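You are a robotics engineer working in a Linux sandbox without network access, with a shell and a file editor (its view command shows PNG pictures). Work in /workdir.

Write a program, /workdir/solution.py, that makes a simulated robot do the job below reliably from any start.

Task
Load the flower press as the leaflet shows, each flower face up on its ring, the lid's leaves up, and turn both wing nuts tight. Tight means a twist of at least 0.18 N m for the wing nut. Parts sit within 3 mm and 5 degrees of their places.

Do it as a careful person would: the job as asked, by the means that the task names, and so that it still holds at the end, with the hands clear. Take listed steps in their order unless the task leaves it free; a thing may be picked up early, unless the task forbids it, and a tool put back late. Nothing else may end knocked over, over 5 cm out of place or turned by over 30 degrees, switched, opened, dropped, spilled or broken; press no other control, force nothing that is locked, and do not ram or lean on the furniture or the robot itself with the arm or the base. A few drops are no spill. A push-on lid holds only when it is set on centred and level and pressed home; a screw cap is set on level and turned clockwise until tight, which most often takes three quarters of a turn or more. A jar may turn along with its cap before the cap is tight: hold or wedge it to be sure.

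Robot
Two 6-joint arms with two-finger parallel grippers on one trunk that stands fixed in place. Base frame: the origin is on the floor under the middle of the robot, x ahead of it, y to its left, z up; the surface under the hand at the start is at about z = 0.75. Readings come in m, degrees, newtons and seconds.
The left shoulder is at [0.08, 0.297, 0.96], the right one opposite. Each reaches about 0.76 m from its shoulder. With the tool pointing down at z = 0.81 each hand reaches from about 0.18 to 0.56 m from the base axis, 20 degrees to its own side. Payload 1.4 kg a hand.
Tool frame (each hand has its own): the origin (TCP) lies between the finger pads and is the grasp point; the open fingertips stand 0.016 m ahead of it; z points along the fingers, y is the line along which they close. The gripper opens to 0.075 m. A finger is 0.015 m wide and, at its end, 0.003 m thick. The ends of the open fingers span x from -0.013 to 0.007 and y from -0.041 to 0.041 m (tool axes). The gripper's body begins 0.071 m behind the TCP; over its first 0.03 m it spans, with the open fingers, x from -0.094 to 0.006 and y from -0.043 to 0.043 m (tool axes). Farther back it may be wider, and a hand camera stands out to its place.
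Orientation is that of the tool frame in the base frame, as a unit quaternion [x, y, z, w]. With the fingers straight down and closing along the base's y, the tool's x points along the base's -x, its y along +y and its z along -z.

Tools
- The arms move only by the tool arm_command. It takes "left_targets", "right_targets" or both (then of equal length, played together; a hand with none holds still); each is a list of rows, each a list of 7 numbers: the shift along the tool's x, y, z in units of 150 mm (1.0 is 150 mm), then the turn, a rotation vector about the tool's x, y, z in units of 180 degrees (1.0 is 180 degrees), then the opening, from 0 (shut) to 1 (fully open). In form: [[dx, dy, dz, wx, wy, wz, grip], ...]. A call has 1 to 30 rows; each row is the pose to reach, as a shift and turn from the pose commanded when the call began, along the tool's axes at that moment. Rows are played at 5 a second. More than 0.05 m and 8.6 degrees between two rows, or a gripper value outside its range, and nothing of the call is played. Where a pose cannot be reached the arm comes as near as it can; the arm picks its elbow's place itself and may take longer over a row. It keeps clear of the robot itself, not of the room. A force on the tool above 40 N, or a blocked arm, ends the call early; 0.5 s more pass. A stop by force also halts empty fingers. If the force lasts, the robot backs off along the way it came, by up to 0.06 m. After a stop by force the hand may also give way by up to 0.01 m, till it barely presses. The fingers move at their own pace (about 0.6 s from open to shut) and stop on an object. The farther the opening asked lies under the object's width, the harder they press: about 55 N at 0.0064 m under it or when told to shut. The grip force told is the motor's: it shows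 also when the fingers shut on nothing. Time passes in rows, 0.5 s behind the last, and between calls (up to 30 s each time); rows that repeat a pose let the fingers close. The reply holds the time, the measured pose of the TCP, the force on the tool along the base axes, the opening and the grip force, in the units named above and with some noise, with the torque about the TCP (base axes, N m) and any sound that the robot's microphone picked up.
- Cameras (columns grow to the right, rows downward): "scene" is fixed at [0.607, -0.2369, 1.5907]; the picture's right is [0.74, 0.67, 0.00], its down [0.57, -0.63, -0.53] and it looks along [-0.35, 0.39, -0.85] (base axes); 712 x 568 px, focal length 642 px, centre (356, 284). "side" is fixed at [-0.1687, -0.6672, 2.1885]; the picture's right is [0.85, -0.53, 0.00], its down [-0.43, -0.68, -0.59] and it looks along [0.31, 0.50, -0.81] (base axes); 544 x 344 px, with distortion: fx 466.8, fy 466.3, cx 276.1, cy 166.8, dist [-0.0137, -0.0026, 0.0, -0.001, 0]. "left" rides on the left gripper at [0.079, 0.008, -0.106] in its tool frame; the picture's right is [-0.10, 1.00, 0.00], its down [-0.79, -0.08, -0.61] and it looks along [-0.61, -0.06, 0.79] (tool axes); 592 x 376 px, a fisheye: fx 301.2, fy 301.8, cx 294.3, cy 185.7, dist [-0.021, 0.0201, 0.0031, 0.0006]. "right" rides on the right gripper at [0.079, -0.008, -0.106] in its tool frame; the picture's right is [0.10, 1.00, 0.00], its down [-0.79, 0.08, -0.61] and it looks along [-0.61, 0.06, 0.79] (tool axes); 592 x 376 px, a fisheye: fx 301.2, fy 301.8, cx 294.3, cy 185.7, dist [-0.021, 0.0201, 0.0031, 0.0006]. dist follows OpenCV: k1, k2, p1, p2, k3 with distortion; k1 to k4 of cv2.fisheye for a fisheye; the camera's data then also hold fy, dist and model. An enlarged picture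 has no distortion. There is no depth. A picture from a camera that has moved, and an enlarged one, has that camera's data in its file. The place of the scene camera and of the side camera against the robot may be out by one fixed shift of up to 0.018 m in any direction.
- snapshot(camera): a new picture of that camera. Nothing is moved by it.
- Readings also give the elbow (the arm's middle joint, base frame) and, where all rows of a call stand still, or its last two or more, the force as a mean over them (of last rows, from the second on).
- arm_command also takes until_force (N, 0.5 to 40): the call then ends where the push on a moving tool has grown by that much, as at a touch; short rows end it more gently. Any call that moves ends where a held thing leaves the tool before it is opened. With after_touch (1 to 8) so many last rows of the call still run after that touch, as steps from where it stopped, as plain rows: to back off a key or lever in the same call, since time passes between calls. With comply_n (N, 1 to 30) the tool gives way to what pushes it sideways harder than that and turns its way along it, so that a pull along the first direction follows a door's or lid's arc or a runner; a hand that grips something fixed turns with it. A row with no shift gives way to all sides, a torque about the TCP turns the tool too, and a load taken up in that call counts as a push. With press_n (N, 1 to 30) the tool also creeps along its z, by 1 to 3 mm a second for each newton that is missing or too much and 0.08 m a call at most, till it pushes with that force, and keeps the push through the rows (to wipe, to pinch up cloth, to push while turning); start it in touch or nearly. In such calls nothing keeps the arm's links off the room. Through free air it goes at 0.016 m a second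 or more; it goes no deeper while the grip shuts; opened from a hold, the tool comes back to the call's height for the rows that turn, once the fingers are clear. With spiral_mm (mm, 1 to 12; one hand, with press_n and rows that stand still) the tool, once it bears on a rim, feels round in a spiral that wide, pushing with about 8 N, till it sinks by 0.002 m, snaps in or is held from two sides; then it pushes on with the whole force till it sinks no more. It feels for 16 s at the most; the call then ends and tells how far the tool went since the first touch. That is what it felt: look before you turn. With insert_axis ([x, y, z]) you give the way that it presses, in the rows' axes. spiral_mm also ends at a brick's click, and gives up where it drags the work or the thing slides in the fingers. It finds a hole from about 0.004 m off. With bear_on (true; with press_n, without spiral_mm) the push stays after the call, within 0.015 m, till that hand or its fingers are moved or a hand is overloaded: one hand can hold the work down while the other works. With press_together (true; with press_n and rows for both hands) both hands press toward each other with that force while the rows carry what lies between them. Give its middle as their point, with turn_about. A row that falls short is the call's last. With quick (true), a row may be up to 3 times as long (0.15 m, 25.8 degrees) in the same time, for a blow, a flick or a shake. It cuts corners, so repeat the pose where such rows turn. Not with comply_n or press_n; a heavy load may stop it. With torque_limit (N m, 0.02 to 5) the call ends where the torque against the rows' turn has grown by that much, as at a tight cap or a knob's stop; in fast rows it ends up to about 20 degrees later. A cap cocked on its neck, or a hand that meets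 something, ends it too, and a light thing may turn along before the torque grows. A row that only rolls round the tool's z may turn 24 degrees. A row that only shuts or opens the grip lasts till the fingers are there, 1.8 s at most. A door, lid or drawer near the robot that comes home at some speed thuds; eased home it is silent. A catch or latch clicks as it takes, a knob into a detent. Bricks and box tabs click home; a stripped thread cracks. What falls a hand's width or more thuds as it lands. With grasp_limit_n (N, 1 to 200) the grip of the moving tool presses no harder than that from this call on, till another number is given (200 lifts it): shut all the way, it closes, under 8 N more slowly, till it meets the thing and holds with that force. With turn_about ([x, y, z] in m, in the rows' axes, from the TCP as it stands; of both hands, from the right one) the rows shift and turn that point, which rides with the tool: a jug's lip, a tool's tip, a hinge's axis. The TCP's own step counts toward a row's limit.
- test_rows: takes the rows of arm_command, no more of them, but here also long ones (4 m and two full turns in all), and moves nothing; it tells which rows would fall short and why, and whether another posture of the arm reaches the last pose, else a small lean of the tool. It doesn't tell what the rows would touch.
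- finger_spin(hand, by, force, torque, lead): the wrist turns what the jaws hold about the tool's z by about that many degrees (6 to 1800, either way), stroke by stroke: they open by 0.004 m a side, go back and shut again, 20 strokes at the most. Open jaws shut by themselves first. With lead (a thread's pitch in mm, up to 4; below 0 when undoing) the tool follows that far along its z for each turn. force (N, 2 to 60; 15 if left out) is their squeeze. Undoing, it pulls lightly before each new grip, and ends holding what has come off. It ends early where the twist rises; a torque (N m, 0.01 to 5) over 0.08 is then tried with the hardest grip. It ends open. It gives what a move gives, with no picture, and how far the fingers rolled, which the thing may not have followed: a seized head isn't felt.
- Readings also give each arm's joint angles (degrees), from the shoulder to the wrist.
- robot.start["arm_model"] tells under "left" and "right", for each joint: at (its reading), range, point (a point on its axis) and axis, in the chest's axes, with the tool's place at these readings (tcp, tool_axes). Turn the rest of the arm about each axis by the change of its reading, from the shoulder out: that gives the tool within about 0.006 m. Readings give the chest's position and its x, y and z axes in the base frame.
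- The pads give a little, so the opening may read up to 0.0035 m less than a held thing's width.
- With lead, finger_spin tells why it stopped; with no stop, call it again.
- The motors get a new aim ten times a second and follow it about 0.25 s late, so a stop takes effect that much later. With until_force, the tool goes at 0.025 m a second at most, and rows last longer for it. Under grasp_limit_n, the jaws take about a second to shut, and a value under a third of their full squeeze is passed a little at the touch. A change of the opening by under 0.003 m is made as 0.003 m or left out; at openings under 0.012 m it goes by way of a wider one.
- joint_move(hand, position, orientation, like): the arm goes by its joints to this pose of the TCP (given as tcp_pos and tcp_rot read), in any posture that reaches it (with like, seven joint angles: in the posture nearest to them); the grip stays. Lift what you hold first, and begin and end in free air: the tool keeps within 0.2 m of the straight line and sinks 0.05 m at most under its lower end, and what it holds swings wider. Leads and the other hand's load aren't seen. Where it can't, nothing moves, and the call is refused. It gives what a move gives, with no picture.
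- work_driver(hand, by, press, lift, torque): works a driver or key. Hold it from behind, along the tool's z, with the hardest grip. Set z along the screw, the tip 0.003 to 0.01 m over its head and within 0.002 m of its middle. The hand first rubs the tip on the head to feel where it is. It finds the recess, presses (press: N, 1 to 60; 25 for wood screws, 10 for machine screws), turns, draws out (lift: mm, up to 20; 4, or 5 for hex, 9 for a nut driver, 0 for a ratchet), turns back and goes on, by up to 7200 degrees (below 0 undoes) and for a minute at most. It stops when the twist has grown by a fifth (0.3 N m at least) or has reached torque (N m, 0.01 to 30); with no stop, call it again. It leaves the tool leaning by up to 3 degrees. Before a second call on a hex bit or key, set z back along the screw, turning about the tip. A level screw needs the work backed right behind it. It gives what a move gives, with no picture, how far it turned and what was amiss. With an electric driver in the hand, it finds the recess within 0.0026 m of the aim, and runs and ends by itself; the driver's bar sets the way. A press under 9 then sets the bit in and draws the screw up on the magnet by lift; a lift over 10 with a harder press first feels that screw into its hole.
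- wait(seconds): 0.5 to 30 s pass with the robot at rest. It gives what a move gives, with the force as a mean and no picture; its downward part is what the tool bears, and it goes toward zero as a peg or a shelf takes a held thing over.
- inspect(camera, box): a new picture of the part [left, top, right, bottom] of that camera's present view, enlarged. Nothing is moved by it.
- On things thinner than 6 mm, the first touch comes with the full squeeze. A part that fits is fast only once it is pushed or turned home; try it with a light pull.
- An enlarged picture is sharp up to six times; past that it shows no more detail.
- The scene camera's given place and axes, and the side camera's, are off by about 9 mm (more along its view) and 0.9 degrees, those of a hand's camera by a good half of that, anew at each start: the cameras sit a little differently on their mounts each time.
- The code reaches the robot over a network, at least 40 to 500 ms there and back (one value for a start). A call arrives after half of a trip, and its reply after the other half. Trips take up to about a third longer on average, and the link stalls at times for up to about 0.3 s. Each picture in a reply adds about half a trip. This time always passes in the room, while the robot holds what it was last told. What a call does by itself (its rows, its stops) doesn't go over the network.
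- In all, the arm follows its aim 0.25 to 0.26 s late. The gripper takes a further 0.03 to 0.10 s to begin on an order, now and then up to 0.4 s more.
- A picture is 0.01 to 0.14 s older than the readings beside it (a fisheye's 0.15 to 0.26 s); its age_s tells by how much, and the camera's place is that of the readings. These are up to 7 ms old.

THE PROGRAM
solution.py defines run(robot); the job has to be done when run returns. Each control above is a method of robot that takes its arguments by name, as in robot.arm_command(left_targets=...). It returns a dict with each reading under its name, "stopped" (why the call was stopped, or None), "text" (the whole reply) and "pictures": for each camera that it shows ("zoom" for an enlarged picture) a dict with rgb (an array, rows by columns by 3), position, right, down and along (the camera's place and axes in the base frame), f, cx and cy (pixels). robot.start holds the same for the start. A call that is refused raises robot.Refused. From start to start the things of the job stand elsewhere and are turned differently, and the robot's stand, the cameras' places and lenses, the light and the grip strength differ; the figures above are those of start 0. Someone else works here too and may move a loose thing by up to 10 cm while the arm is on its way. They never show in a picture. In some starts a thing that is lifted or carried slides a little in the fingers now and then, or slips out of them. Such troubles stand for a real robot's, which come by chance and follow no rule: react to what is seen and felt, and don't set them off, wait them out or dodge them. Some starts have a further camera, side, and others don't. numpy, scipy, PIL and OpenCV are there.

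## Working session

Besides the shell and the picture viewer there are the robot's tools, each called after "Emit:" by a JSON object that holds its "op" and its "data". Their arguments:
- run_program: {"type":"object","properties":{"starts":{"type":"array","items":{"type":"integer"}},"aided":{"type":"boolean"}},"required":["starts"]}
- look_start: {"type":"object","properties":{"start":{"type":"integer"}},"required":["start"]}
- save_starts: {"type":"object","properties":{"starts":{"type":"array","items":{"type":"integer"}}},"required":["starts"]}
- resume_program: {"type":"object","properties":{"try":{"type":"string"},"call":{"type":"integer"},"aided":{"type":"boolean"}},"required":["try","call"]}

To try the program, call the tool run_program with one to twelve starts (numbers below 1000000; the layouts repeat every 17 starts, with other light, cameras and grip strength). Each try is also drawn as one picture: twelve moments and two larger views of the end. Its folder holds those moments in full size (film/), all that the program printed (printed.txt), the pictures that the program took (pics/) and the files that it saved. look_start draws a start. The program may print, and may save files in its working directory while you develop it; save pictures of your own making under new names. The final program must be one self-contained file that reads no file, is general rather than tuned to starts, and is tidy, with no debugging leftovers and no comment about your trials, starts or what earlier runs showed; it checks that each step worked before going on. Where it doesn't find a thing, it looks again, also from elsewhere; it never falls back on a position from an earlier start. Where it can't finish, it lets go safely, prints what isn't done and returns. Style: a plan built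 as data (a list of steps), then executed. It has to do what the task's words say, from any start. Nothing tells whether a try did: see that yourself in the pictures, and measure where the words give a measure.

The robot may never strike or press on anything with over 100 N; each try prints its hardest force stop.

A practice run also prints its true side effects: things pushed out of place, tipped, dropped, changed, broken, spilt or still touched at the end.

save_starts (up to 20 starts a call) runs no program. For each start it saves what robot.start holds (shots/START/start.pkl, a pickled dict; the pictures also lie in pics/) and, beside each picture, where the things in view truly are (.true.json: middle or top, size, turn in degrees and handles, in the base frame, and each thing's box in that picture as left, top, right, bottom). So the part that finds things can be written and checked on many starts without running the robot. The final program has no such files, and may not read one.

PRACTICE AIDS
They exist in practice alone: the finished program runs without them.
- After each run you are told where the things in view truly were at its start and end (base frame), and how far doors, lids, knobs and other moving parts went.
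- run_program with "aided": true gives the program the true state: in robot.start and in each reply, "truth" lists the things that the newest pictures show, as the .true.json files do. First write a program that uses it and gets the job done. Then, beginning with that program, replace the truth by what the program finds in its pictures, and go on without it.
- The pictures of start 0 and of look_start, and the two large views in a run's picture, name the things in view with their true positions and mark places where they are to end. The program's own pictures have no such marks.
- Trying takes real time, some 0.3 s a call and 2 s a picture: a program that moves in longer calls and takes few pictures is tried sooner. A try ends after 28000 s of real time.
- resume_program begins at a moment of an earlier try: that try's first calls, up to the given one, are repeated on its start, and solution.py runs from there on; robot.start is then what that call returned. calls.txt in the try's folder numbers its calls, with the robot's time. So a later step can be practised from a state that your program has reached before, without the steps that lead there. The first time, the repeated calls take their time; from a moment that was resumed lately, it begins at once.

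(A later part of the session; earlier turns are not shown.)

```bash
cd /workdir && cat src/c_arm.py src/d_things.py
```

```text
# ----------------------------------------------------------------------------------------- arms

FULL_OPENING = 0.075
PLAY = [0.5 * MM] * 3 + [0.13] * 3
WIDE_VIEW = [90, 0, 500, 250]
FISHEYE_F, FISHEYE_CENTRE, FISHEYE_SIZE = 301.5, np.array([294, 186]), np.array([592, 376])


def hand_points(opening):
    """Points on the hand and the wrist, in the tool frame."""
    rim = MM * np.array([[6, 25, -55], [6, 8, -12], [6, 3, 15.5], [-6, 3, 15.5], [-20, 4, 0.5],
                         [-50, 8, -34.5], [-100, 12, -52.5], [-40, 25, -55]])
    outer = np.vstack([np.linspace(a, b, int(norm(b - a) / 0.005) + 2)
                       for a, b in zip(rim, np.roll(rim, -1, 0))])
    finger = np.vstack([outer, outer * [1, 0, 1]]) + [0, opening / 2, 0]
    body = grid(np.linspace(-100, 6, 6), np.linspace(-55, 55, 6), (-55, -110)).T
    camera = grid((45, 92, 104), (-25, 0, 25), (-110, -131))[:, 2:].T
    camera = camera[(camera[:, 0] < 100) | (camera[:, 2] < -120)]
    wrist = grid((-125, -60, 0), (-45, 0, 45), (-150, -195, -240)).T
    return np.vstack([finger, finger * [1, -1, 1], MM * np.vstack([body, camera, wrist])])


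def between(A, B, count):
    return nudged(A, np.linspace(0, 1, count)[:, None] * gap(A, B))


def paced(path, stride, swing):
    """Rows along a path that start and end gently, at most this stride and swing apart."""
    steps = gap(path[:-1], path[1:])
    effort = np.maximum(norm(steps[:, :3]) / stride, norm(steps[:, 3:]) / swing) + 1e-9
    count = int(np.ceil(effort.sum() + min(2.0, 0.5 * effort.sum())))
    pace = np.minimum(1, np.minimum(np.arange(1, count + 1), np.arange(count, 0, -1)) / 3)
    at = np.interp(np.cumsum(pace) / pace.sum() * effort.sum(), np.r_[0, np.cumsum(effort)],
                   np.arange(len(path)))
    index = np.minimum(at.astype(int), len(steps) - 1)
    return nudged(path[index], (at - index)[:, None] * steps[index])


class Arm:
    """One arm. Poses given to it and told by it are true ones, as far as the belief knows."""

    def __init__(self, robot, belief, side):
        self.robot, self.belief, self.side = robot, belief, side
        self.sign = 1 if side == "left" else -1
        axis = robot.start["arm_model"][side]["point"][0]
        self.shoulder = pose(p=np.add(robot.start["chest position"], [axis[0], axis[1], 0]))
        errors = belief.add([0, 0.7, 0.7, 0, 0, 0, 0, 0, 0, 0, -1.3],
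                            [0.5, 0.5, 0.5, 4.5, 1.2, 3.5, 0.018, 0.008, 0.006, 0.4, 0.4])
        self.play = belief.add(0, PLAY)
        self.slot = np.r_[errors, self.play]
        along = unit(vec(-0.6091, -0.0597 * self.sign, 0.7908))
        down = unit(np.cross(along, vec(-0.0973 * self.sign, 0.9952, 0)))
        self.told_mount = pose(np.column_stack([np.cross(down, along), down, along]),
                               [0.0796, 0.008 * self.sign, -0.1061])
        self.mount = self.told_mount
        self.note(robot.start)
        self.command, self.command_weight = self.reading, 2.0
        self.opening = FULL_OPENING
        self.held, self.hold = None, None

    def note(self, reply):
        turned = Rotation.from_quat(reply[self.side + "_tcp_rot"]).as_matrix()
        self.reading = pose(turned, reply[self.side + "_tcp_pos"])
        self.width = reply[self.side + "_grip_width"]
        self.force = np.array(reply[self.side + "_contact_force"])
        self.torque = np.array(reply[self.side + "_ft_torque"])

    def foot(self, errors):
        return self.shoulder @ twist(np.concatenate([errors[..., 6:11], 0 * errors[..., :1]], -1))

    def true_pose(self, errors):
        q = inverse(inv(self.shoulder) @ self.reading)
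        return self.foot(errors) @ forward(q + errors[..., :6] + droop(q)) @ twist(errors[..., 11:])

    @property
    def pose(self):
        return self.true_pose(self.belief.x[self.slot])

    @property
    def camera(self):
        return self.pose @ self.mount

    def joints(self, T):
        """The joint readings at which the tool truly is at T."""
        errors = self.belief.x[self.slot]
        q = inverse(inv(self.foot(errors)) @ T @ inv(twist(errors[11:]))) - errors[:6]
        return q - droop(q)

    def reading_at(self, T):
        return self.shoulder @ forward(self.joints(T))

    def slack(self, T):
        """How many degrees the nearest joint is from its limit; below 0, T is out of reach."""
        q = self.joints(T)
        return np.minimum(q - JOINT_RANGE[0], JOINT_RANGE[1] - q).min(-1)

    def send(self, commands, **options):
        """Plays command poses, as many calls as it takes. Returns why it was stopped, if it was."""
        grip = float(np.clip(self.opening / FULL_OPENING, 0, 1))
        while len(commands):
            rows = untwist(inv(self.command) @ commands[:30])
            rows = rows[:max(1, np.cumprod(norm(rows[:, 3:]) < 170).sum())]
            targets = [[*row[:3] / 0.15, *row[3:] / 180, grip] for row in rows]
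            reply = self.robot.arm_command(**{self.side + "_targets": np.array(targets).tolist()},
                                           **options)
            self.note(reply)
            if reply["stopped"]:
                self.command, self.command_weight = self.reading, 0.3
                return reply["stopped"]
            self.command, commands = commands[len(rows) - 1], commands[len(rows):]
        return None

    def follow(self, path, stride=0.045, swing=8.0, trim=np.zeros(6), **options):
        """Moves along true poses; the command's present offset fades into the given trim."""
        commands = self.reading_at(path)
        fade = np.linspace(1, 0, len(path))[:, None]
        commands = nudged(commands, fade * gap(commands[0], self.command) + (1 - fade) * trim)
        if stride > 0.048 or swing > 8.4:
            options["quick"] = True
        self.trim = trim
        return self.send(paced(commands, stride, swing), **options)

    def slide(self, T, stride=0.02, **options):
        """A short straight move that keeps the trim found while settling."""
        return self.follow(between(self.pose, T, 6), stride, 5.0, self.trim, **options)

    def settle(self, T, within=0.5 * MM, axes=(1, 1, 1, 1, 1, 1)):
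        """Trims the command until the readings say that the tool is at T along these world axes."""
        aim = self.reading_at(T)
        for _ in range(4):
            miss = gap(self.reading, aim) * axes
            if norm(miss[:3]) < within and norm(miss[3:]) < within / MM:
                break
            limit = np.repeat([6 * MM, 3], 3)
            command = nudged(self.command, np.clip(0.85 * miss, -limit, limit))
            self.send(np.array([command, command]))
        self.trim = gap(aim, self.command)

    def grip(self, opening, force=None):
        self.opening = opening
        self.send(np.array([self.command] * 2), **({"grasp_limit_n": force} if force else {}))

    def picture(self, around=None, radius=None):
        """The wide view, or a closer one of the ball of this radius around a point."""
        box = WIDE_VIEW
        if around is not None:
            point = apply(inv(self.camera), around)
            middle = FISHEYE_CENTRE + FISHEYE_F * np.arccos(unit(point)[2]) * unit(point[:2])
            half = np.clip(FISHEYE_F * np.arctan(radius / norm(point)), 50, 180)
            middle = np.clip(middle, half, FISHEYE_SIZE - half)
            box = np.r_[middle - half, middle + half].astype(int).tolist()
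        picture = Picture(self.robot.inspect(camera=self.side, box=box)["pictures"]["zoom"])
        self.reading = picture.told @ inv(self.told_mount)
        self.belief.reset(self.play, 0, PLAY)
        picture.hide_fingers(self.mount, self.width)
        return picture

    def find_mount(self, picture):
        """Finds where the camera sits on the hand, from the outline of the fingers."""
        hidden, picture.hidden = picture.hidden, 0 * picture.hidden
        fit = Fit(picture, lambda eye: finger_edges(self.width), inv(self.told_mount),
                  spread_of(*[0.005] * 3, *[0.23] * 3), (30, 20, 12, 8, 5, 3, 2))
        if fit.match > 0.5:
            self.mount = inv(fit.pose)
        picture.hide_fingers(self.mount, self.width)
        return fit.match


# --------------------------------------------------------------------------------------- things

TABLE, BOARD_TOP, STAND_TOP, REST_TOP, PEG_TOP = 0.75, 0.759, 0.765, 0.775, 0.779
PETALS = 1.5 * MM
FLAT = np.array([0.03, 0.03, 0.3 * MM, 0.15, 0.15, 20])
ANY_WAY = np.array([0.03, 0.03, 0.01, 15, 15, 20])


class Thing:
    """A rigid thing. Its frame lies in the middle of its top face, with x along its length."""
    FEET = 0.0

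    def __init__(self, belief, name, size, colour=None, marks=np.zeros((0, 8))):
        self.belief, self.name, self.size, self.marks = belief, name, np.array(size), marks
        self.colour, self.height = colour, self.size[2] + self.FEET
        self.slot = belief.add(0, FLAT)
        self.origin = None

    def put(self, T, spread):
        self.origin = T
        self.belief.reset(self.slot, 0, spread)

    @property
    def known(self):
        return self.origin is not None

    @property
    def pose(self):
        return nudged(self.origin, self.belief.x[self.slot])

    @property
    def middle(self):
        return apply(self.pose, self.blocks()[0][0])

    def edges(self, eye):
        return np.vstack([slab_edges(eye, self.size, self.size[0] / 45), self.marks])

    def blocks(self):
        """Middles and sizes of the boxes that it is made of."""
        return [(-UP * self.size[2] / 2, self.size)]

    def points(self):
        return np.vstack([middle + size * grid(np.linspace(-0.5, 0.5, 2 + int(size[0] / 0.012)),
                                               (-0.5, 0, 0.5), (-0.5, 0.5)).T
                          for middle, size in self.blocks()])


class Board(Thing):
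    """The project board, x ahead, with the rest and the drying stand that are set on it."""
    REST = vec(0.005, 0.235, REST_TOP - BOARD_TOP), vec(0.27, 0.14, 0.016)
    STAND = vec(0.02, -0.27, 0.006), vec(0.22, 0.07, 0.006)
    PEGS = vec([-0.055, 0.02, 0.095], -0.27, PEG_TOP - BOARD_TOP)

    def blocks(self):
        sunk = UP * 3 * MM
        return [(-UP * self.size[2] / 2 - sunk, self.size)] + [
            (top - UP * size[2] / 2 - sunk, size) for top, size in (self.REST, self.STAND)] + [
            (top - UP * 0.012, vec(0.016, 0.016, 0.014)) for top in self.PEGS]


class Base(Thing):
    FEET = 0.004

    def edges(self, eye):
        return np.vstack([super().edges(eye), stud_edges(eye, STUD_HEIGHT)])

    def blocks(self):
        return super().blocks() + [(vec(x, 0, STUD_HEIGHT / 2), vec(0.007, 0.007, STUD_HEIGHT))
                                   for x in (-STUD, STUD)]


class Flower(Thing):
    def __init__(self, belief, name, colour):
        super().__init__(belief, name, (0.03, 0.03, 0.004), colour)


class Nut(Thing):
    """A wing nut. Its frame lies in the middle of its underside, with x along its wings."""
    FOOT, CROWN, BOSS, BORE, HALF_WING = MM * np.array([7, 5.55, 9, 3.5, 1.3])
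    WING = MM * np.array([[6, 2.1], [10.8, 4], [16.7, 11.8], [16.5, 16.6], [13.2, 19],
                          [8.8, 16.7], [5, 9.1]])
    TIPS = 14 * MM
    MIDDLE = vec(0, 0, 9.8 * MM)

    def __init__(self, belief, name):
        super().__init__(belief, name, (0.0334, 0.014, 0.019))
        around = np.arange(24) * np.pi / 12
        self.taper = (self.FOOT - self.CROWN) / self.BOSS
        cone = np.column_stack([vec(np.cos(around), np.sin(around), self.taper),
                                np.full(24, self.FOOT)])
        self.solids = [np.vstack([cone, [[0, 0, -1, 0], [0, 0, 1, self.BOSS]]])]
        rims = [circle(0 * UP, self.FOOT, 24), circle(self.BOSS * UP, self.CROWN, 18),
                circle(0 * UP, self.BORE, 10), circle(self.BOSS * UP, self.BORE, 10)]
        outward = unit((np.roll(self.WING, -1, 0) - self.WING)[:, ::-1] * [1, -1])
        for side in (-1, 1):
            sides = np.column_stack([vec(side * outward[:, 0], 0, outward[:, 1]),
                                     (outward * self.WING).sum(1)])
            self.solids.append(np.vstack([sides, [[0, y, 0, self.HALF_WING] for y in (-1, 1)]]))
            for y in (-self.HALF_WING, self.HALF_WING):
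                line = vec(side * self.WING[:, 0], y, self.WING[:, 1])
                rims += [segment(*piece) for piece in zip(line, line[1:], (3, 6, 3, 3, 3, 5))]
        self.rims = np.vstack(rims)

    def edges(self, eye):
        edges = [self.rims]
        cosine = (self.FOOT - self.taper * eye[2]) / (norm(eye[:2]) + 1e-9)
        if abs(cosine) < 1:
            for angle in np.arctan2(eye[1], eye[0]) + np.arccos(cosine) * np.array([-1, 1]):
                out = vec(np.cos(angle), np.sin(angle), 0)
                edges.append(segment(out * self.FOOT, out * self.CROWN + self.BOSS * UP, 5))
        edges = np.vstack(edges)
        for solid in self.solids:
            at_eye = solid[:, :3] @ eye - solid[:, 3] + 0.15 * MM
            at_edge = edges[:, :3] @ solid[:, :3].T - solid[:, 3] + 0.15 * MM
            crossing = at_eye / (at_eye - at_edge + 1e-12)
            enters = np.where((at_eye > 0) & (at_edge <= 0), crossing, 0).max(1)
            leaves = np.where((at_eye <= 0) & (at_edge > 0), crossing, 1).min(1)
            edges = edges[(enters >= leaves) | ((at_eye > 0) & (at_edge > 0)).any(1)]
        return edges

    def blocks(self):
        return [(self.MIDDLE, vec(0.0334, 0.004, 0.017)), (UP * 0.0045, vec(0.012, 0.012, 0.009))]
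```

```bash
cd /workdir && cat src/f_room.py src/g_sight.py
```

```text
# ---------------------------------------------------------------------- seeing and moving about

SIGHT = vec(-0.2, 0, 0.98)
REACHES = (12, 8, 5, 3, 2)
EASE = np.array([20, 20, 30, 12, 20, 12])


class Room:
    """The arms and the things, and how to look at them and move between them."""

    def __init__(self, robot):
        self.robot, self.belief = robot, Belief()
        belief = self.belief
        self.left, self.right = self.arms = [Arm(robot, belief, s) for s in ("left", "right")]
        self.board = Board(belief, "board", (0.34, 0.70, 0.009))
        self.board.put(shift(0.41, 0.05, BOARD_TOP), [0.08, 0.1, 1e-4, 0.02, 0.02, 5])
        self.base = Base(belief, "base", (0.19, 0.056, 0.012), (0, 0.74, 0.77))
        self.white = Thing(belief, "white pad", (0.186, 0.0538, 0.005), (0.55, 0.36, 0.33),
                           np.vstack([HOLES, RINGS]))
        self.green = Thing(belief, "green pad", (0.186, 0.0538, 0.005), (0.23, 0, 0.47), HOLES)
        self.lid = Thing(belief, "lid", (0.19, 0.0553, 0.012), (0.29, 0.66, 0.72),
                         np.vstack([HOLES, LEAVES]))
        self.plates = [self.lid, self.green, self.white, self.base]
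        self.flowers = [Flower(belief, "pink flower", (0.3, 1.23, -0.21)),
                        Flower(belief, "yellow flower", (-0.05, 0.64, 1.97)),
                        Flower(belief, "purple flower", (-0.06, 0.96, -0.82))]
        self.nuts = [Nut(belief, "first wing nut"), Nut(belief, "second wing nut")]
        self.things = [self.board, *self.plates, *self.flowers, *self.nuts]

    def other(self, arm):
        return self.right if arm is self.left else self.left

    def obstacles(self, arm, without=()):
        """Boxes that this arm has to keep out of: their poses and their half sizes."""
        x, y = self.board.pose[:2, 3]
        leaflet = pose(ry(25), (x + 0.195, y - 0.03, TABLE)) @ shift(0.05, 0, 0.15)
        boxes = [(shift(x, y, TABLE - 0.103), vec(2, 2, 0.2)), (leaflet, vec(0.1, 0.52, 0.3)),
                 (shift(x + 0.2, y + 0.62, TABLE), vec(0.4, 0.4, 0.34))]
        for thing in self.things:
            if thing.known and thing not in without and thing is not arm.held:
                boxes += [(thing.pose @ pose(p=middle), size) for middle, size in thing.blocks()]
        other = self.other(arm)
        for middle, size in (((-7, 0, -5), (26, 16 + other.width / MM, 42)),
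                             ((-30, 0, -40), (72, 50 + other.width / MM, 30)),
                             ((-47, 0, -82), (106, 110, 56)), ((52, 0, -120), (104, 50, 34)),
                             ((-62, 0, -190), (125, 90, 160))):
            boxes.append((other.pose @ pose(p=MM * np.array(middle)), MM * np.array(size)))
        return np.array([T for T, _ in boxes]), np.array([size for _, size in boxes]) / 2

    def clearance(self, arm, poses, opening=None, without=(), load=True):
        """The room that is left round the hand at each pose. Its far parts are given more."""
        points = hand_points(arm.opening if opening is None else opening)
        spare = 0.06 * norm(points * [1, 0, 1] - UP * FINGERTIP)
        if load and arm.held:
            points = np.vstack([points, apply(arm.hold, arm.held.points())])
            spare = np.pad(spare, (0, len(points) - len(spare)))
        room = np.full(poses.shape[:-2], np.inf)
        for box, half in zip(*self.obstacles(arm, without)):
            local = abs(apply(inv(box) @ poses, points)) - half
            outside = np.maximum(np.maximum(local[..., 0], local[..., 1]), local[..., 2])
            room = np.minimum(room, (outside - spare).min(-1))
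        return room

    def choose(self, arm, stages, cost, margin=0.0, tries=240, **conditions):
        """The cheapest candidate whose pose at every stage is in reach and clear: index and cost."""
        stages = np.stack(np.broadcast_arrays(*stages), 1)
        q = arm.joints(stages)
        slack = np.minimum(q - JOINT_RANGE[0], JOINT_RANGE[1] - q)
        cost = cost + (np.maximum(0, 1 - slack / EASE) ** 2).sum(-1).max(-1)
        order = [i for i in np.argsort(cost) if slack[i].min() > 1.5][:tries]
        for start in range(0, len(order), 12):
            batch = np.array(order[start:start + 12])
            clear = batch[self.clearance(arm, stages[batch], **conditions).min(1) > margin]
            if len(clear):
                return clear[0], cost[clear[0]]
        return None, np.inf

    @staticmethod
    def leg(arm, A, B):
        """From A to B in a straight line if the arm can, else by its joints."""
        q = np.linspace(arm.joints(A), arm.joints(B), 4 + int(norm(gap(A, B)[:3]) / 0.015
                                                              + norm(gap(A, B)[3:]) / 8))
        errors = arm.belief.x[arm.slot]
        path = arm.foot(errors) @ forward(q + errors[:6] + droop(q)) @ twist(errors[11:])
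        straight = pose(path[:, :3, :3], np.linspace(A[:3, 3], B[:3, 3], len(q)))
        smooth = abs(np.diff(arm.joints(straight), axis=0)).max() < 25
        return straight if smooth and arm.slack(straight[1:-1]).min() > 0 else path

    @staticmethod
    def raised(arm, T, height):
        """T at this height or more, drawn in toward the shoulder where that needs it."""
        inward = unit((arm.shoulder[:3, 3] - T[:3, 3]) * [1, 1, 0])
        lifted = pose(T[:3, :3], T[:3, 3] + UP * max(0, height - T[2, 3])
                      + inward * np.arange(0, 0.1, 0.01)[:, None])
        return lifted[np.argmax(np.minimum(arm.slack(lifted), 2))]

    def travel(self, arm, T):
        """Goes to T by the lowest way that is clear."""
        start = arm.pose
        needed = min(0.008, self.clearance(arm, np.array([start, T])).min() - 0.001)
        routes = [[start, T]]
        for lift in (0, 0.015, 0.03, 0.05, 0.08, 0.12):
            height = max(start[2, 3], T[2, 3]) + lift
            routes.append([start, self.raised(arm, start, height), self.raised(arm, T, height), T])
        routes.append([*routes[-2][:2], hand((0.28, 0.25 * arm.sign, 0.95)), *routes[-2][2:]])
        for route in routes:
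            path = np.concatenate([self.leg(arm, *ends) for ends in zip(route, route[1:])])
            if self.clearance(arm, path).min() > needed:
                stopped = arm.follow(path, *((0.04, 8.0) if arm.held else (0.065, 14.0)))
                if stopped:
                    raise Setback(f"the {arm.side} arm was stopped on its way: {stopped}")
                arm.command_weight += 1
                arm.command = nudged(arm.command,
                                     gap(arm.command, arm.reading) / arm.command_weight ** 2)
                return
        raise Setback(f"the {arm.side} arm has no clear way")

    def park(self, arm):
        aside = hand((0.24, 0.40 * arm.sign, 0.98))
        if norm(gap(arm.pose, aside)[:3]) > 0.05:
            self.travel(arm, aside)

    def view(self, arm, point, distance, heading=None):
        """Takes the camera to look down on a point from about this far, toward this heading."""
        headings, tilts, rolls, scales = grid(range(-150, 151, 15), (-25, -12, 0, 12, 25),
                                              (-20, -10, 0, 10, 20), (0.9, 1, 1.15))
        poses = hand(np.zeros(3), headings, tilts, rolls)
        rays = apply(poses, SIGHT)
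        poses[:, :3, 3] = point - (scales * distance)[:, None] * rays - apply(poses, arm.mount[:3, 3])
        cost = 10 * (1 + rays[:, 2]) + 2 * abs(scales - 1)
        if heading is None:
            cost += (wrap(headings - yaw_of(arm.pose @ pose(DOWN))) / 150) ** 2
        else:
            cost += (wrap(headings - heading) / 40) ** 2
        best, _ = self.choose(arm, [poses], cost, margin=0.012)
        if best is None:
            raise Setback(f"the {arm.side} hand finds no place to look from")
        self.travel(arm, poses[best])

    def relative(self, arm, thing, x):
        """The thing's pose in the camera, for values x of the arm's and the thing's slots."""
        return inv(arm.true_pose(x[..., :-6]) @ arm.mount) @ nudged(thing.origin, x[..., -6:])

    def doubt(self, arm, thing):
        """The covariance of the thing's pose against this arm's camera, in the thing's frame."""
        slot = np.r_[arm.slot, thing.slot]
        believed = self.relative(arm, thing, self.belief.x[slot])
        return self.belief.covariance(
            slot, lambda x: untwist(inv(believed) @ self.relative(arm, thing, x)))

    def fit(self, arm, picture, thing, guess=None):
        """Fits a thing where it is believed to be, or from a guess of its pose in the camera."""
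        guess = inv(arm.camera) @ thing.pose if guess is None else guess
        spread = 2 * self.doubt(arm, thing) + spread_of(*[1 * MM] * 3, 0.3, 0.3, 1)
        return Fit(picture, thing.edges, guess, spread, REACHES)

    def absorb(self, arm, thing, fit, gate=40):
        noise = np.linalg.inv(fit.information / 1.5 ** 2 + spread_of(*[1] * 3, *[1e-3] * 3))
        noise += spread_of(*[0.2 * MM] * 3, *[0.1] * 3)
        return self.belief.update(
            np.r_[arm.slot, thing.slot],
            lambda x: untwist(inv(fit.pose) @ self.relative(arm, thing, x)), noise, gate)

    def board_guess(self, arm, picture):
        """Lays the board's outline round its blue, however far off the arm may still be."""
        blue = picture.board_mask()
        if not blue.any():
            return None
        outline = np.zeros(blue.shape, np.uint8)
        cv2.polylines(outline, [cv2.convexHull(cv2.findNonZero(np.uint8(blue)))], True, 1, 3)
        usable = ndimage.binary_erosion(picture.hidden == 0, iterations=6)
        pixels = np.argwhere((outline > 0) & blue & usable)[:, ::-1]
        if len(pixels) < 200:
            return None
        rays = picture.ray(pixels[::len(pixels) // 150])
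        slot = np.r_[arm.slot, self.board.slot]
        mean = self.belief.x[slot]
        root = np.linalg.cholesky(self.belief.P[np.ix_(slot, slot)] + 1e-12 * np.eye(len(slot)))

        def misses(u, scale):
            camera = inv(self.relative(arm, self.board, mean + root @ u))
            outside = (abs(on_level(camera, rays, 0)[:, :2]) - self.board.size[:2] / 2).max(1)
            return np.r_[np.sign(outside) * np.sqrt(np.log1p((outside / scale) ** 2)), u]

        u = np.zeros(len(slot))
        for scale in (0.03, 0.01, 0.004):
            u = least_squares(misses, u, max_nfev=20, args=[scale]).x
        return self.relative(arm, self.board, mean + root @ u)

    def oriented(self, arm):
        """Whether this arm knows where the board is."""
        return np.diag(self.doubt(arm, self.board))[:3].max() < 0.006 ** 2

    def see_board(self, arm, picture):
        guess = None if self.oriented(arm) else self.board_guess(arm, picture)
        if guess is not None or self.oriented(arm):
            fit = self.fit(arm, picture, self.board, guess)
            if fit.match > 0.5 and fit.seen > 0.15:
                self.absorb(arm, self.board, fit)

    def level(self, height):
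        return self.board.pose @ shift(z=height - BOARD_TOP)

    def floor_under(self, point):
        """The height of what a loose thing at this point would lie on."""
        local = apply(inv(self.board.pose), point)[:2]
        for (top, size), height in ((Board.REST, REST_TOP), (Board.STAND, STAND_TOP),
                                    ((0 * UP, self.board.size), BOARD_TOP)):
            if (abs(local - top[:2]) < size[:2] / 2).all():
                return height
        return TABLE

    def plate_guesses(self, arm, picture, plate):
        """Level poses at which a patch of the plate's colour has the plate's size and shape."""
        cell, level = 3 * MM, self.level(BOARD_TOP + 0.018)
        places, colours, covered = picture.flattened(inv(arm.camera) @ level, 0.25, 0.45, cell)
        like = np.exp(-0.5 * norm((colours - plate.colour) / [0.35, 0.11, 0.11]) ** 2) * covered
        offsets = cell * vec(*np.mgrid[-36:37, -36:37], 0)
        found = []
        for yaw in range(-90, 90, 5):
            outside = (abs(offsets @ rz(yaw)) - plate.size / 2)[..., :2].max(-1)
            inside, border = outside < -cell, (outside > cell) & (outside < 4 * cell)
            score = cv2.filter2D(like, -1, inside / inside.sum() - border / border.sum(),
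                                 borderType=cv2.BORDER_CONSTANT)
            peaks = (score > 0.2) & (score == ndimage.maximum_filter(score, 15))
            found += [(value, place, yaw) for value, place in zip(score[peaks], places[peaks])]
        guesses = []
        for _, place, yaw in sorted(found, key=lambda item: -item[0]):
            T = level @ pose(rz(yaw), place)
            if all(norm(gap(T, other)[:3]) > 0.03 for other in guesses):
                T[2, 3] = self.floor_under(T[:3, 3]) + plate.height
                guesses.append(T)
        return guesses[:3]

    def see_plate(self, arm, picture, plate):
        """Confirms a plate where it is believed to be, and learns from it."""
        fit = self.fit(arm, picture, plate)
        self.last = fit
        return fit.good and self.absorb(arm, plate, fit)

    def spot_plate(self, arm, picture, plate):
        """Looks for a plate anywhere in the picture."""
        for guess in self.plate_guesses(arm, picture, plate):
            if all(norm(gap(guess, other.pose)[:2]) > 0.02
                   for other in self.plates if other.known and other is not plate):
                plate.put(guess, FLAT)
                if self.see_plate(arm, picture, plate):
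                    return True
        plate.origin = None
        return False

    def spot_flower(self, arm, picture, flower):
        """Looks for a flower anywhere in the picture."""
        to_camera = inv(arm.camera)
        level = self.level(PEG_TOP)
        place = picture.rosette(to_camera @ level, flower.colour, 0.25, 0.45, 2 * MM)
        flower.origin = None
        if place is not None:
            point = apply(level, place)
            floor = self.floor_under(point)
            on_peg = floor == STAND_TOP and norm(place[:2] - Board.PEGS[:, :2]).min() < 0.012
            height = (PEG_TOP if on_peg else floor) + flower.height
            flower.put(pose(p=on_level(arm.camera, apply(to_camera, point), height)), FLAT)
            if not self.see_flower(arm, picture, flower):
                flower.origin = None
        return flower.known

    def see_flower(self, arm, picture, flower):
        """Confirms a flower within 0.012 m of where it is believed to be."""
        face = inv(arm.camera) @ flower.pose @ shift(z=-PETALS)
        place = picture.rosette(face, flower.colour, 0.034, 0.034, 0.4 * MM)
        if place is None or norm(place) > 0.012:
            return False
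        seen = unit(apply(face, place))

        def miss(x):
            return unit(apply(self.relative(arm, flower, x), -PETALS * UP))[..., :2] - seen[:2]

        flower.put(flower.pose, FLAT)
        return self.belief.update(np.r_[arm.slot, flower.slot], miss, spread_of(0.002, 0.002))

    def scan(self, arm):
        """Takes a wide picture, and learns from all that lies open in it."""
        picture = arm.picture()
        if arm.mount is arm.told_mount:
            arm.find_mount(picture)
        self.see_board(arm, picture)
        if self.oriented(arm):
            for plate in self.plates:
                (self.see_plate if plate.known else self.spot_plate)(arm, picture, plate)
            for flower in self.flowers:
                if not flower.known:
                    self.spot_flower(arm, picture, flower)
        return picture

    def survey(self, arm):
        """Finds the board from its end on this arm's side, then looks along it."""
        self.park(self.other(arm))
        for across, along, heading in ((0, 0.28, -75), (0, 0.36, -75), (0, 0.22, -40),
                                       (-0.05, 0.3, 0), (0, 0.42, -90)):
            self.view(arm, apply(self.board.pose, (across, along * arm.sign, 0)), 0.34,
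                      heading * arm.sign)
            self.scan(arm)
            if self.oriented(arm):
                break
        else:
            raise Setback(f"the {arm.side} hand does not find the board")
        for along, heading in ((0.22, 15), (0.03, -70)):
            self.view(arm, apply(self.board.pose, (0, along * arm.sign, 0)), 0.3, heading * arm.sign)
            self.scan(arm)
```

```bash
cd /workdir && cat dev/u.py dev/hook.py dev/e6.py dev/fake.py dev/sub.py build.sh mk.sh; cat v/all.txt | head -150
```

```text
import glob,pickle,common
from press import *
from common import sheet
np.set_printoptions(suppress=True,linewidth=200,precision=2)
def load(run): return pickle.load(open(glob.glob(f'/workdir/runs/{run}*/log.pkl')[0],'rb'))
def draw(pic,X,model,im=None,s=1,col=(255,0,0)):
    if im is None: im=cv2.resize(pic.rgb,None,fx=s,fy=s,interpolation=cv2.INTER_CUBIC)
    E=model(inv(X)[:3,3]); Q=apply(X,E[:,:3]); uv=(pic.pixel(Q[Q[:,2]>.01])+.5)*s-.5
    for u in uv:
        if np.abs(u).max()<5000: cv2.circle(im,tuple(np.round(u*16).astype(int).tolist()),14,col,-1,cv2.LINE_AA,4)
    return im
def fmt(T): return '%s yaw %.1f lean %.1f'%(np.round(T[:3,3]*1000,1),yaw_of(T),lean_of(T))
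class Replay:
    class Refused(Exception): pass
    def __init__(s,log): s.start=log['start']
    def inspect(s,camera,box): return dict(pictures=dict(zoom=s.next))
def replay(run):
    log=load(run); r=Replay(log); W=Room(r)
    def pics():
        for it in log['items']:
            a=W.left if it['side']=='left' else W.right; r.next=it['pic']; a.width=it['width']; p=a.picture()
            if a.mount is a.told_mount: p.fm=a.find_mount(p)
            yield a,p
    return W,pics()
SURVEY=['009_start%d'%n for n in (1,2,7,8,11,12,13,15)]
def load(run): return pickle.load(open(f'/workdir/runs/{run}/log.pkl','rb'))
def true_things(n):
    """poses (top centre) in the board's frame"""
    T=common.truth(n%17); g=np.array(T['green blotting pad']['centre']); p=np.array(T['purple aster']['centre'])
    d=g-p; yaw=np.degrees(np.arctan2(d[1],d[0])-np.arctan2(.505,-.015)); B=pose(rz(yaw),[*(g-rz(yaw)@[.005,.235,0])[:2],.759]); out={}
    for k,z in (('press base',.775),('white blotting pad',.780),('green blotting pad',.780),('press lid',.787),('pink cosmos',.783),('yellow daisy',.783),('purple aster',.783)):
        out[k]=inv(B)@pose(rz(T[k]['yaw']),[*T[k]['centre'][:2],z])
    for i,t in enumerate(T['wing nut']):
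        R=rz(t['yaw'])@rx(t['tilt']); out['nut%d'%i]=inv(B)@pose(R,np.array(t['centre'])-R@[0,0,.0098])
    return out
"""development logging: keeps every picture with the camera as then believed"""
import press,pickle,sys
from press import *
np.set_printoptions(suppress=True,linewidth=200,precision=2)
ITEMS=[]; ROOM=[None]
_pic=Arm.picture
def picture(s,*a,**k):
    rb=s.robot; got={}
    class Tap:
        def inspect(_,**kw): got['r']=rb.inspect(**kw); return got['r']
    s.robot=Tap()
    try: p=_pic(s,*a,**k)
    finally: s.robot=rb
    d=dict(got['r']['pictures']['zoom']); W=ROOM[0]
    p.index=len(ITEMS)
    ITEMS.append(dict(side=s.side,pic=d,width=s.width,camera=s.camera,mount=s.mount,tag=sys._getframe(1).f_code.co_name,held=s.held and (s.held.name,s.hold),
        things={t.name:t.pose for t in W.things if t.known},truth=got['r'].get('truth')))
    return p
Arm.picture=picture
_init=Room.__init__
def init(s,robot): ROOM[0]=s; _init(s,robot)
Room.__init__=init
def save(robot): pickle.dump(dict(start={k:v for k,v in robot.start.items() if k!='pictures'},items=ITEMS),open('log.pkl','wb'))
def fmt(T): return '%s yaw %.1f lean %.1f'%(np.round(T[:3,3]*1000,1),yaw_of(T),lean_of(T))
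from hook import *
import u
def run(robot):
    W=Room(robot)
    try:
        for a in W.arms: W.survey(a)
        print([t.name for t in W.things if not t.known])
        for n in range(17):
            T=u.common.truth(n)
            if all(t['centre']==T[t['name']]['centre'] for t in robot.start['truth'] if t['name'] in('press base','yellow daisy')): break
        TT=u.true_things(n)
        for k in ('nut0','nut1'):
            p=apply(W.board.pose@TT[k],Nut.MIDDLE); a=W.left if p[1]>0 else W.right; W.park(W.other(a))
            W.view(a,p,.19); a.picture(p,.04)
            W.view(a,p,.16,20*a.sign); a.picture(p,.03)
        a=W.left if W.base.pose[1,3]>0 else W.right; W.park(W.other(a))
        for h in (-70,0,70): W.view(a,W.base.pose[:3,3],.2,h); W.scan(a)
    finally: save(robot)
from press import *
import common
class Fake:
    """kinematics only"""
    class Refused(Exception): pass
    def __init__(s,n):
        s.start=common.start(n); s.r={k:v for k,v in s.start.items() if k!='pictures'}; s.n=0; s.rows=0
        s.T={a:pose(Rotation.from_quat(s.start[a+'_tcp_rot']).as_matrix(),s.start[a+'_tcp_pos']) for a in ('left','right')}
    def arm_command(s,quick=False,**kw):
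        for a in ('left','right'):
            if a+'_targets' in kw:
                r=np.array(kw[a+'_targets']); assert len(r)<=30
                T=s.T[a]@twist(r[:,:6]*np.repeat([.15,180],3)); d=gap(np.concatenate([[s.T[a]],T[:-1]]),T); k=3 if quick else 1
                assert norm(d[:,:3]).max()<.05*k and norm(d[:,3:]).max()<8.6*k
                s.T[a]=T[-1]; s.r[a+'_tcp_pos']=T[-1][:3,3]; s.r[a+'_tcp_rot']=Rotation.from_matrix(T[-1][:3,:3]).as_quat(); s.r[a+'_grip_width']=r[-1,6]*.075; s.rows+=len(r); s.n+=1
        return dict(s.r)
    def inspect(s,camera,box): return dict(pictures=dict(zoom=None))
def sub(f,a,b):
    f='/workdir/src/'+f; s=open(f).read(); assert s.count(a)==1,(f,a,s.count(a)); open(f,'w').write(s.replace(a,b,1))
#!/bin/bash
cd /workdir; cat src/[a-z]_*.py > dev/press.py
#!/bin/bash
printf "import sys\nsys.path.insert(0,'/workdir/dev')\nfrom $1 import run\n" > /workdir/solution.py
0 ['scene', 'right', 'left', 'side'] [0.3097, 0.2489, 1.0005] [0.2664, -0.0614, 1.0071] [-0.0001, 0.0, 0.9601] [ 0.607  -0.2369  1.5907] (568, 712, 3) (376, 592, 3) 301.2
     press base [0.292, 0.161, 0.784] [0.19, 0.056, 0.05] 164.0 0
     white blotting pad [0.286, 0.373, 0.777] [0.186, 0.054, 0.005] -91.0 0
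     green blotting pad [0.381, 0.372, 0.777] [0.186, 0.054, 0.005] -91.0 0
     press lid [0.476, 0.37, 0.781] [0.19, 0.056, 0.012] -91.0 0
     pink cosmos [0.463, -0.135, 0.781] [0.03, 0.03, 0.004] -91.0 0
     yellow daisy [0.313, -0.132, 0.781] [0.03, 0.03, 0.004] -91.0 0
     purple aster [0.388, -0.134, 0.781] [0.03, 0.03, 0.004] -91.0 0
     wing nut [0.466, 0.047, 0.764] [0.034, 0.014, 0.02] 68.0 112
     wing nut [0.496, 0.192, 0.764] [0.034, 0.014, 0.02] -67.0 112
     slatted rest [0.381, 0.372, 0.767] [0.14, 0.27, 0.016] -91.0 0
     blue project board [0.372, 0.137, 0.754] [0.7, 0.34, 0.009] -91.0 0
     drying stand [0.388, -0.134, 0.769] [0.07, 0.22, 0.02] -91.0 0
     flower press leaflet [0.665, 0.1, 0.883] [0.42, 0.193, 0.265] -90.0 0
     statice sprig [0.491, 0.599, 0.793] [0.022, 0.016, 0.029] 180.0 0
     seed head [0.507, 0.596, 0.794] [0.014, 0.018, 0.031] 180.0 0
     small cotton boll [0.487, 0.609, 0.788] [0.024, 0.014, 0.019] 180.0 0
1 ['scene', 'right', 'left', 'side'] [0.2912, 0.418, 0.9781] [0.2233, -0.5008, 1.0166] [-0.0002, 0.0001, 0.9599] [ 0.9201 -0.5281  1.576 ] (568, 712, 3) (376, 592, 3) 301.2
     press base [0.45, -0.007, 0.784] [0.19, 0.056, 0.05] -128.0 0
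     white blotting pad [0.391, 0.196, 0.777] [0.186, 0.054, 0.005] -90.0 0
     green blotting pad [0.486, 0.196, 0.777] [0.186, 0.054, 0.005] -90.0 0
     press lid [0.581, 0.195, 0.781] [0.19, 0.056, 0.012] -90.0 0
     pink cosmos [0.572, -0.31, 0.781] [0.03, 0.03, 0.004] -90.0 0
     yellow daisy [0.422, -0.309, 0.781] [0.03, 0.03, 0.004] -90.0 0
     purple aster [0.497, -0.309, 0.781] [0.03, 0.03, 0.004] -90.0 0
     wing nut [0.601, 0.022, 0.764] [0.034, 0.014, 0.02] -103.0 112
     wing nut [0.48, -0.185, 0.764] [0.034, 0.014, 0.02] 135.0 112
     statice sprig [0.591, 0.449, 0.793] [0.022, 0.016, 0.029] 180.0 0
     small cotton boll [0.587, 0.459, 0.788] [0.024, 0.014, 0.019] 180.0 0
     bunny tail [0.604, 0.473, 0.799] [0.012, 0.014, 0.04] 180.0 0
     seed head [0.606, 0.446, 0.794] [0.014, 0.018, 0.031] 180.0 0
     cotton boll [0.598, 0.487, 0.791] [0.018, 0.026, 0.025] 180.0 0
     slatted rest [0.486, 0.196, 0.767] [0.14, 0.27, 0.016] -90.0 0
     straw flower [0.62, 0.454, 0.799] [0.015, 0.014, 0.041] 180.0 0
2 ['scene', 'right', 'left', 'side'] [0.2548, 0.0961, 1.0175] [0.3107, -0.1224, 1.0035] [0.0002, 0.0, 0.96] [0.191  0.6939 1.4471] (568, 712, 3) (376, 592, 3) 301.2
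     press base [0.508, 0.015, 0.784] [0.19, 0.056, 0.05] -180.0 0
     white blotting pad [0.318, 0.328, 0.777] [0.186, 0.054, 0.005] -89.0 0
     green blotting pad [0.413, 0.33, 0.777] [0.186, 0.054, 0.005] -89.0 0
     press lid [0.508, 0.332, 0.781] [0.19, 0.056, 0.012] -89.0 0
     pink cosmos [0.513, -0.173, 0.781] [0.03, 0.03, 0.004] -89.0 0
     yellow daisy [0.363, -0.176, 0.781] [0.03, 0.03, 0.004] -89.0 0
     purple aster [0.438, -0.175, 0.781] [0.03, 0.03, 0.004] -89.0 0
     wing nut [0.596, 0.199, 0.755] [0.034, 0.014, 0.02] 88.0 112
     wing nut [0.432, 0.104, 0.764] [0.034, 0.014, 0.02] 165.0 112
     drying stand [0.438, -0.175, 0.769] [0.07, 0.22, 0.02] -89.0 0
     blue project board [0.412, 0.095, 0.754] [0.7, 0.34, 0.009] -89.0 0
     slatted rest [0.413, 0.33, 0.767] [0.14, 0.27, 0.016] -89.0 0
3 ['scene', 'right', 'left', 'side'] [0.2691, -0.0159, 0.9799] [0.2752, -0.3297, 0.9791] [0.0001, 0.0001, 0.9599] [0.7621 0.3491 1.4941] (568, 712, 3) (376, 592, 3) 301.2
     press base [0.291, -0.123, 0.784] [0.19, 0.056, 0.05] 175.0 0
     white blotting pad [0.245, 0.182, 0.777] [0.186, 0.054, 0.005] -85.0 0
     green blotting pad [0.339, 0.19, 0.777] [0.186, 0.054, 0.005] -85.0 0
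     press lid [0.434, 0.198, 0.781] [0.19, 0.056, 0.012] -85.0 0
     pink cosmos [0.471, -0.306, 0.781] [0.03, 0.03, 0.004] -85.0 0
     yellow daisy [0.321, -0.318, 0.781] [0.03, 0.03, 0.004] -85.0 0
     purple aster [0.396, -0.312, 0.781] [0.03, 0.03, 0.004] -85.0 0
     wing nut [0.451, -0.017, 0.764] [0.034, 0.014, 0.02] 165.0 112
     wing nut [0.449, -0.244, 0.764] [0.034, 0.014, 0.02] -9.0 112
     blue project board [0.354, -0.045, 0.754] [0.7, 0.34, 0.009] -85.0 0
     drying stand [0.396, -0.312, 0.769] [0.07, 0.22, 0.02] -85.0 0
     slatted rest [0.339, 0.19, 0.767] [0.14, 0.27, 0.016] -85.0 0
     flower press leaflet [0.665, -0.05, 0.883] [0.42, 0.193, 0.265] -90.0 0
4 ['scene', 'right', 'left', 'side'] [0.264, 0.0664, 0.9797] [0.2436, -0.4854, 1.0209] [-0.0002, 0.0002, 0.96] [ 0.9034 -0.3533  1.6505] (568, 712, 3) (376, 592, 3) 301.2
     press base [0.401, -0.023, 0.784] [0.19, 0.056, 0.05] 37.0 0
     white blotting pad [0.373, 0.29, 0.777] [0.186, 0.054, 0.005] -89.0 0
     green blotting pad [0.468, 0.292, 0.777] [0.186, 0.054, 0.005] -89.0 0
     press lid [0.562, 0.293, 0.781] [0.19, 0.056, 0.012] -89.0 0
     pink cosmos [0.566, -0.212, 0.781] [0.03, 0.03, 0.004] -89.0 0
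     yellow daisy [0.416, -0.214, 0.781] [0.03, 0.03, 0.004] -89.0 0
     purple aster [0.491, -0.213, 0.781] [0.03, 0.03, 0.004] -89.0 0
     wing nut [0.333, -0.172, 0.764] [0.034, 0.014, 0.02] -73.0 112
     wing nut [0.542, -0.128, 0.764] [0.034, 0.014, 0.02] -152.0 112
     blue project board [0.466, 0.057, 0.754] [0.7, 0.34, 0.009] -89.0 0
     slatted rest [0.467, 0.292, 0.767] [0.14, 0.27, 0.016] -89.0 0
     drying stand [0.491, -0.213, 0.769] [0.07, 0.22, 0.02] -89.0 0
5 ['scene', 'right', 'left', 'side'] [0.2932, 0.158, 0.9784] [0.2773, -0.4378, 0.9768] [0.0, -0.0, 0.9601] [ 1.2225 -0.6962  1.6334] (568, 712, 3) (376, 592, 3) 301.2
     press base [0.547, 0.033, 0.784] [0.19, 0.056, 0.05] -22.0 0
     white blotting pad [0.359, 0.366, 0.777] [0.186, 0.054, 0.005] -88.0 0
     green blotting pad [0.454, 0.369, 0.777] [0.186, 0.054, 0.005] -88.0 0
     press lid [0.549, 0.372, 0.781] [0.19, 0.056, 0.012] -88.0 0
     pink cosmos [0.559, -0.133, 0.781] [0.03, 0.03, 0.004] -88.0 0
     yellow daisy [0.409, -0.137, 0.781] [0.03, 0.03, 0.004] -88.0 0
     purple aster [0.484, -0.135, 0.781] [0.03, 0.03, 0.004] -88.0 0
     wing nut [0.479, 0.231, 0.764] [0.034, 0.014, 0.02] 78.0 112
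     wing nut [0.332, 0.161, 0.764] [0.034, 0.014, 0.02] 60.0 112
     blue project board [0.456, 0.134, 0.754] [0.7, 0.34, 0.009] -88.0 0
     slatted rest [0.454, 0.369, 0.767] [0.14, 0.27, 0.016] -88.0 0
     drying stand [0.484, -0.135, 0.769] [0.07, 0.22, 0.02] -88.0 0
6 ['scene', 'right', 'left', 'side'] [0.2718, 0.0327, 0.9797] [0.3226, -0.2259, 0.9785] [0.0001, 0.0, 0.9601] [0.7906 0.1777 1.5659] (568, 712, 3) (376, 592, 3) 301.2
     press base [0.417, -0.038, 0.784] [0.19, 0.056, 0.05] 87.0 0
     white blotting pad [0.277, 0.18, 0.777] [0.186, 0.054, 0.005] -90.0 0
     green blotting pad [0.372, 0.18, 0.777] [0.186, 0.054, 0.005] -90.0 0
     press lid [0.467, 0.181, 0.781] [0.19, 0.056, 0.012] -90.0 0
     pink cosmos [0.465, -0.324, 0.781] [0.03, 0.03, 0.004] -90.0 0
     yellow daisy [0.315, -0.325, 0.781] [0.03, 0.03, 0.004] -90.0 0
     purple aster [0.39, -0.324, 0.781] [0.03, 0.03, 0.004] -90.0 0
     wing nut [0.268, -0.124, 0.764] [0.034, 0.014, 0.02] -51.0 112
     wing nut [0.515, -0.121, 0.764] [0.034, 0.014, 0.02] 127.0 112
     drying stand [0.39, -0.324, 0.769] [0.07, 0.22, 0.02] -90.0 0
     blue project board [0.369, -0.055, 0.754] [0.7, 0.34, 0.009] -90.0 0
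     slatted rest [0.372, 0.18, 0.767] [0.14, 0.27, 0.016] -90.0 0
     flower press leaflet [0.659, -0.108, 0.883] [0.42, 0.193, 0.265] -90.0 0
7 ['scene', 'right', 'left', 'side'] [0.3058, 0.1317, 0.9785] [0.2607, -0.4663, 0.977] [0.0001, -0.0, 0.96] [ 0.6816 -0.5903  1.606 ] (568, 712, 3) (376, 592, 3) 301.2
     press base [0.51, 0.006, 0.784] [0.19, 0.056, 0.05] 166.0 0
     white blotting pad [0.375, 0.275, 0.777] [0.186, 0.054, 0.005] -90.0 0
     green blotting pad [0.47, 0.275, 0.777] [0.186, 0.054, 0.005] -90.0 0
     press lid [0.565, 0.275, 0.781] [0.19, 0.056, 0.012] -90.0 0
     pink cosmos [0.56, -0.23, 0.781] [0.03, 0.03, 0.004] -90.0 0
     yellow daisy [0.41, -0.23, 0.781] [0.03, 0.03, 0.004] -90.0 0
     purple aster [0.485, -0.23, 0.781] [0.03, 0.03, 0.004] -90.0 0
     wing nut [0.635, 0.135, 0.762] [0.034, 0.014, 0.02] 125.0 136
     wing nut [0.408, 0.149, 0.764] [0.034, 0.014, 0.02] -145.0 112
     blue project board [0.465, 0.04, 0.754] [0.7, 0.34, 0.009] -90.0 0
     slatted rest [0.47, 0.275, 0.767] [0.14, 0.27, 0.016] -90.0 0
     drying stand [0.485, -0.23, 0.769] [0.07, 0.22, 0.02] -90.0 0
8 ['scene', 'right', 'left', 'side'] [0.2852, 0.1742, 1.0047] [0.2676, -0.4528, 0.9769] [0.0002, -0.0001, 0.9601] [1.1109 0.1251 1.5505] (568, 712, 3) (376, 592, 3) 301.2
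     press base [0.501, 0.034, 0.784] [0.19, 0.056, 0.05] 73.0 0
     white blotting pad [0.386, 0.344, 0.777] [0.186, 0.054, 0.005] -91.0 0
     green blotting pad [0.481, 0.342, 0.777] [0.186, 0.054, 0.005] -91.0 0
     press lid [0.576, 0.339, 0.781] [0.19, 0.056, 0.012] -91.0 0
     pink cosmos [0.558, -0.166, 0.781] [0.03, 0.03, 0.004] -91.0 0
     yellow daisy [0.408, -0.162, 0.781] [0.03, 0.03, 0.004] -91.0 0
     purple aster [0.483, -0.164, 0.781] [0.03, 0.03, 0.004] -91.0 0
     wing nut [0.336, -0.101, 0.764] [0.034, 0.014, 0.02] 93.0 112
     wing nut [0.288, 0.051, 0.758] [0.034, 0.014, 0.02] -119.0 133
     blue project board [0.47, 0.107, 0.754] [0.7, 0.34, 0.009] -91.0 0
     slatted rest [0.481, 0.342, 0.767] [0.14, 0.27, 0.016] -91.0 0
     drying stand [0.483, -0.164, 0.769] [0.07, 0.22, 0.02] -91.0 0
9 ['scene', 'right', 'left', 'side'] [0.2821, 0.1754, 1.0182] [0.285, -0.4287, 0.9766] [0.0, 0.0001, 0.9599] [ 0.7046 -0.5087  1.5885] (568, 712, 3) (376, 592, 3) 301.2
     press base [0.479, 0.096, 0.784] [0.19, 0.056, 0.05] -112.0 0
     white blotting pad [0.278, 0.341, 0.777] [0.186, 0.054, 0.005] -90.0 0
     green blotting pad [0.373, 0.341, 0.777] [0.186, 0.054, 0.005] -90.0 0
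     press lid [0.468, 0.34, 0.781] [0.19, 0.056, 0.012] -90.0 0
     pink cosmos [0.463, -0.165, 0.781] [0.03, 0.03, 0.004] -90.0 0
     yellow daisy [0.313, -0.164, 0.781] [0.03, 0.03, 0.004] -90.0 0
     purple aster [0.388, -0.164, 0.781] [0.03, 0.03, 0.004] -90.0 0
     wing nut [0.536, -0.067, 0.762] [0.034, 0.014, 0.02] 159.0 136
     wing nut [0.282, 0.202, 0.764] [0.034, 0.014, 0.02] 154.0 112
     blue project board [0.368, 0.106, 0.754] [0.7, 0.34, 0.009] -90.0 0
     slatted rest [0.373, 0.341, 0.767] [0.14, 0.27, 0.016] -90.0 0
     drying stand [0.388, -0.164, 0.769] [0.07, 0.22, 0.02] -90.0 0
     flower press leaflet [0.665, 0.05, 0.883] [0.42, 0.193, 0.265] -90.0 0
10 ['scene', 'right', 'left', 'side'] [0.2644, 0.0705, 0.9794] [0.2526, -0.4757, 0.9766] [0.0, -0.0001, 0.9599] [ 1.0191 -0.3746  1.5372] (568, 712, 3) (376, 592, 3) 301.2
     press base [0.374, 0.049, 0.784] [0.19, 0.056, 0.05] 106.0 0
     white blotting pad [0.37, 0.299, 0.777] [0.186, 0.054, 0.005] -89.0 0
     green blotting pad [0.465, 0.301, 0.777] [0.186, 0.054, 0.005] -89.0 0
     press lid [0.56, 0.303, 0.781] [0.19, 0.056, 0.012] -89.0 0
     pink cosmos [0.566, -0.202, 0.781] [0.03, 0.03, 0.004] -89.0 0
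     yellow daisy [0.416, -0.205, 0.781] [0.03, 0.03, 0.004] -89.0 0
     purple aster [0.491, -0.204, 0.781] [0.03, 0.03, 0.004] -89.0 0
     wing nut [0.567, -0.276, 0.764] [0.034, 0.014, 0.02] -20.0 120
```

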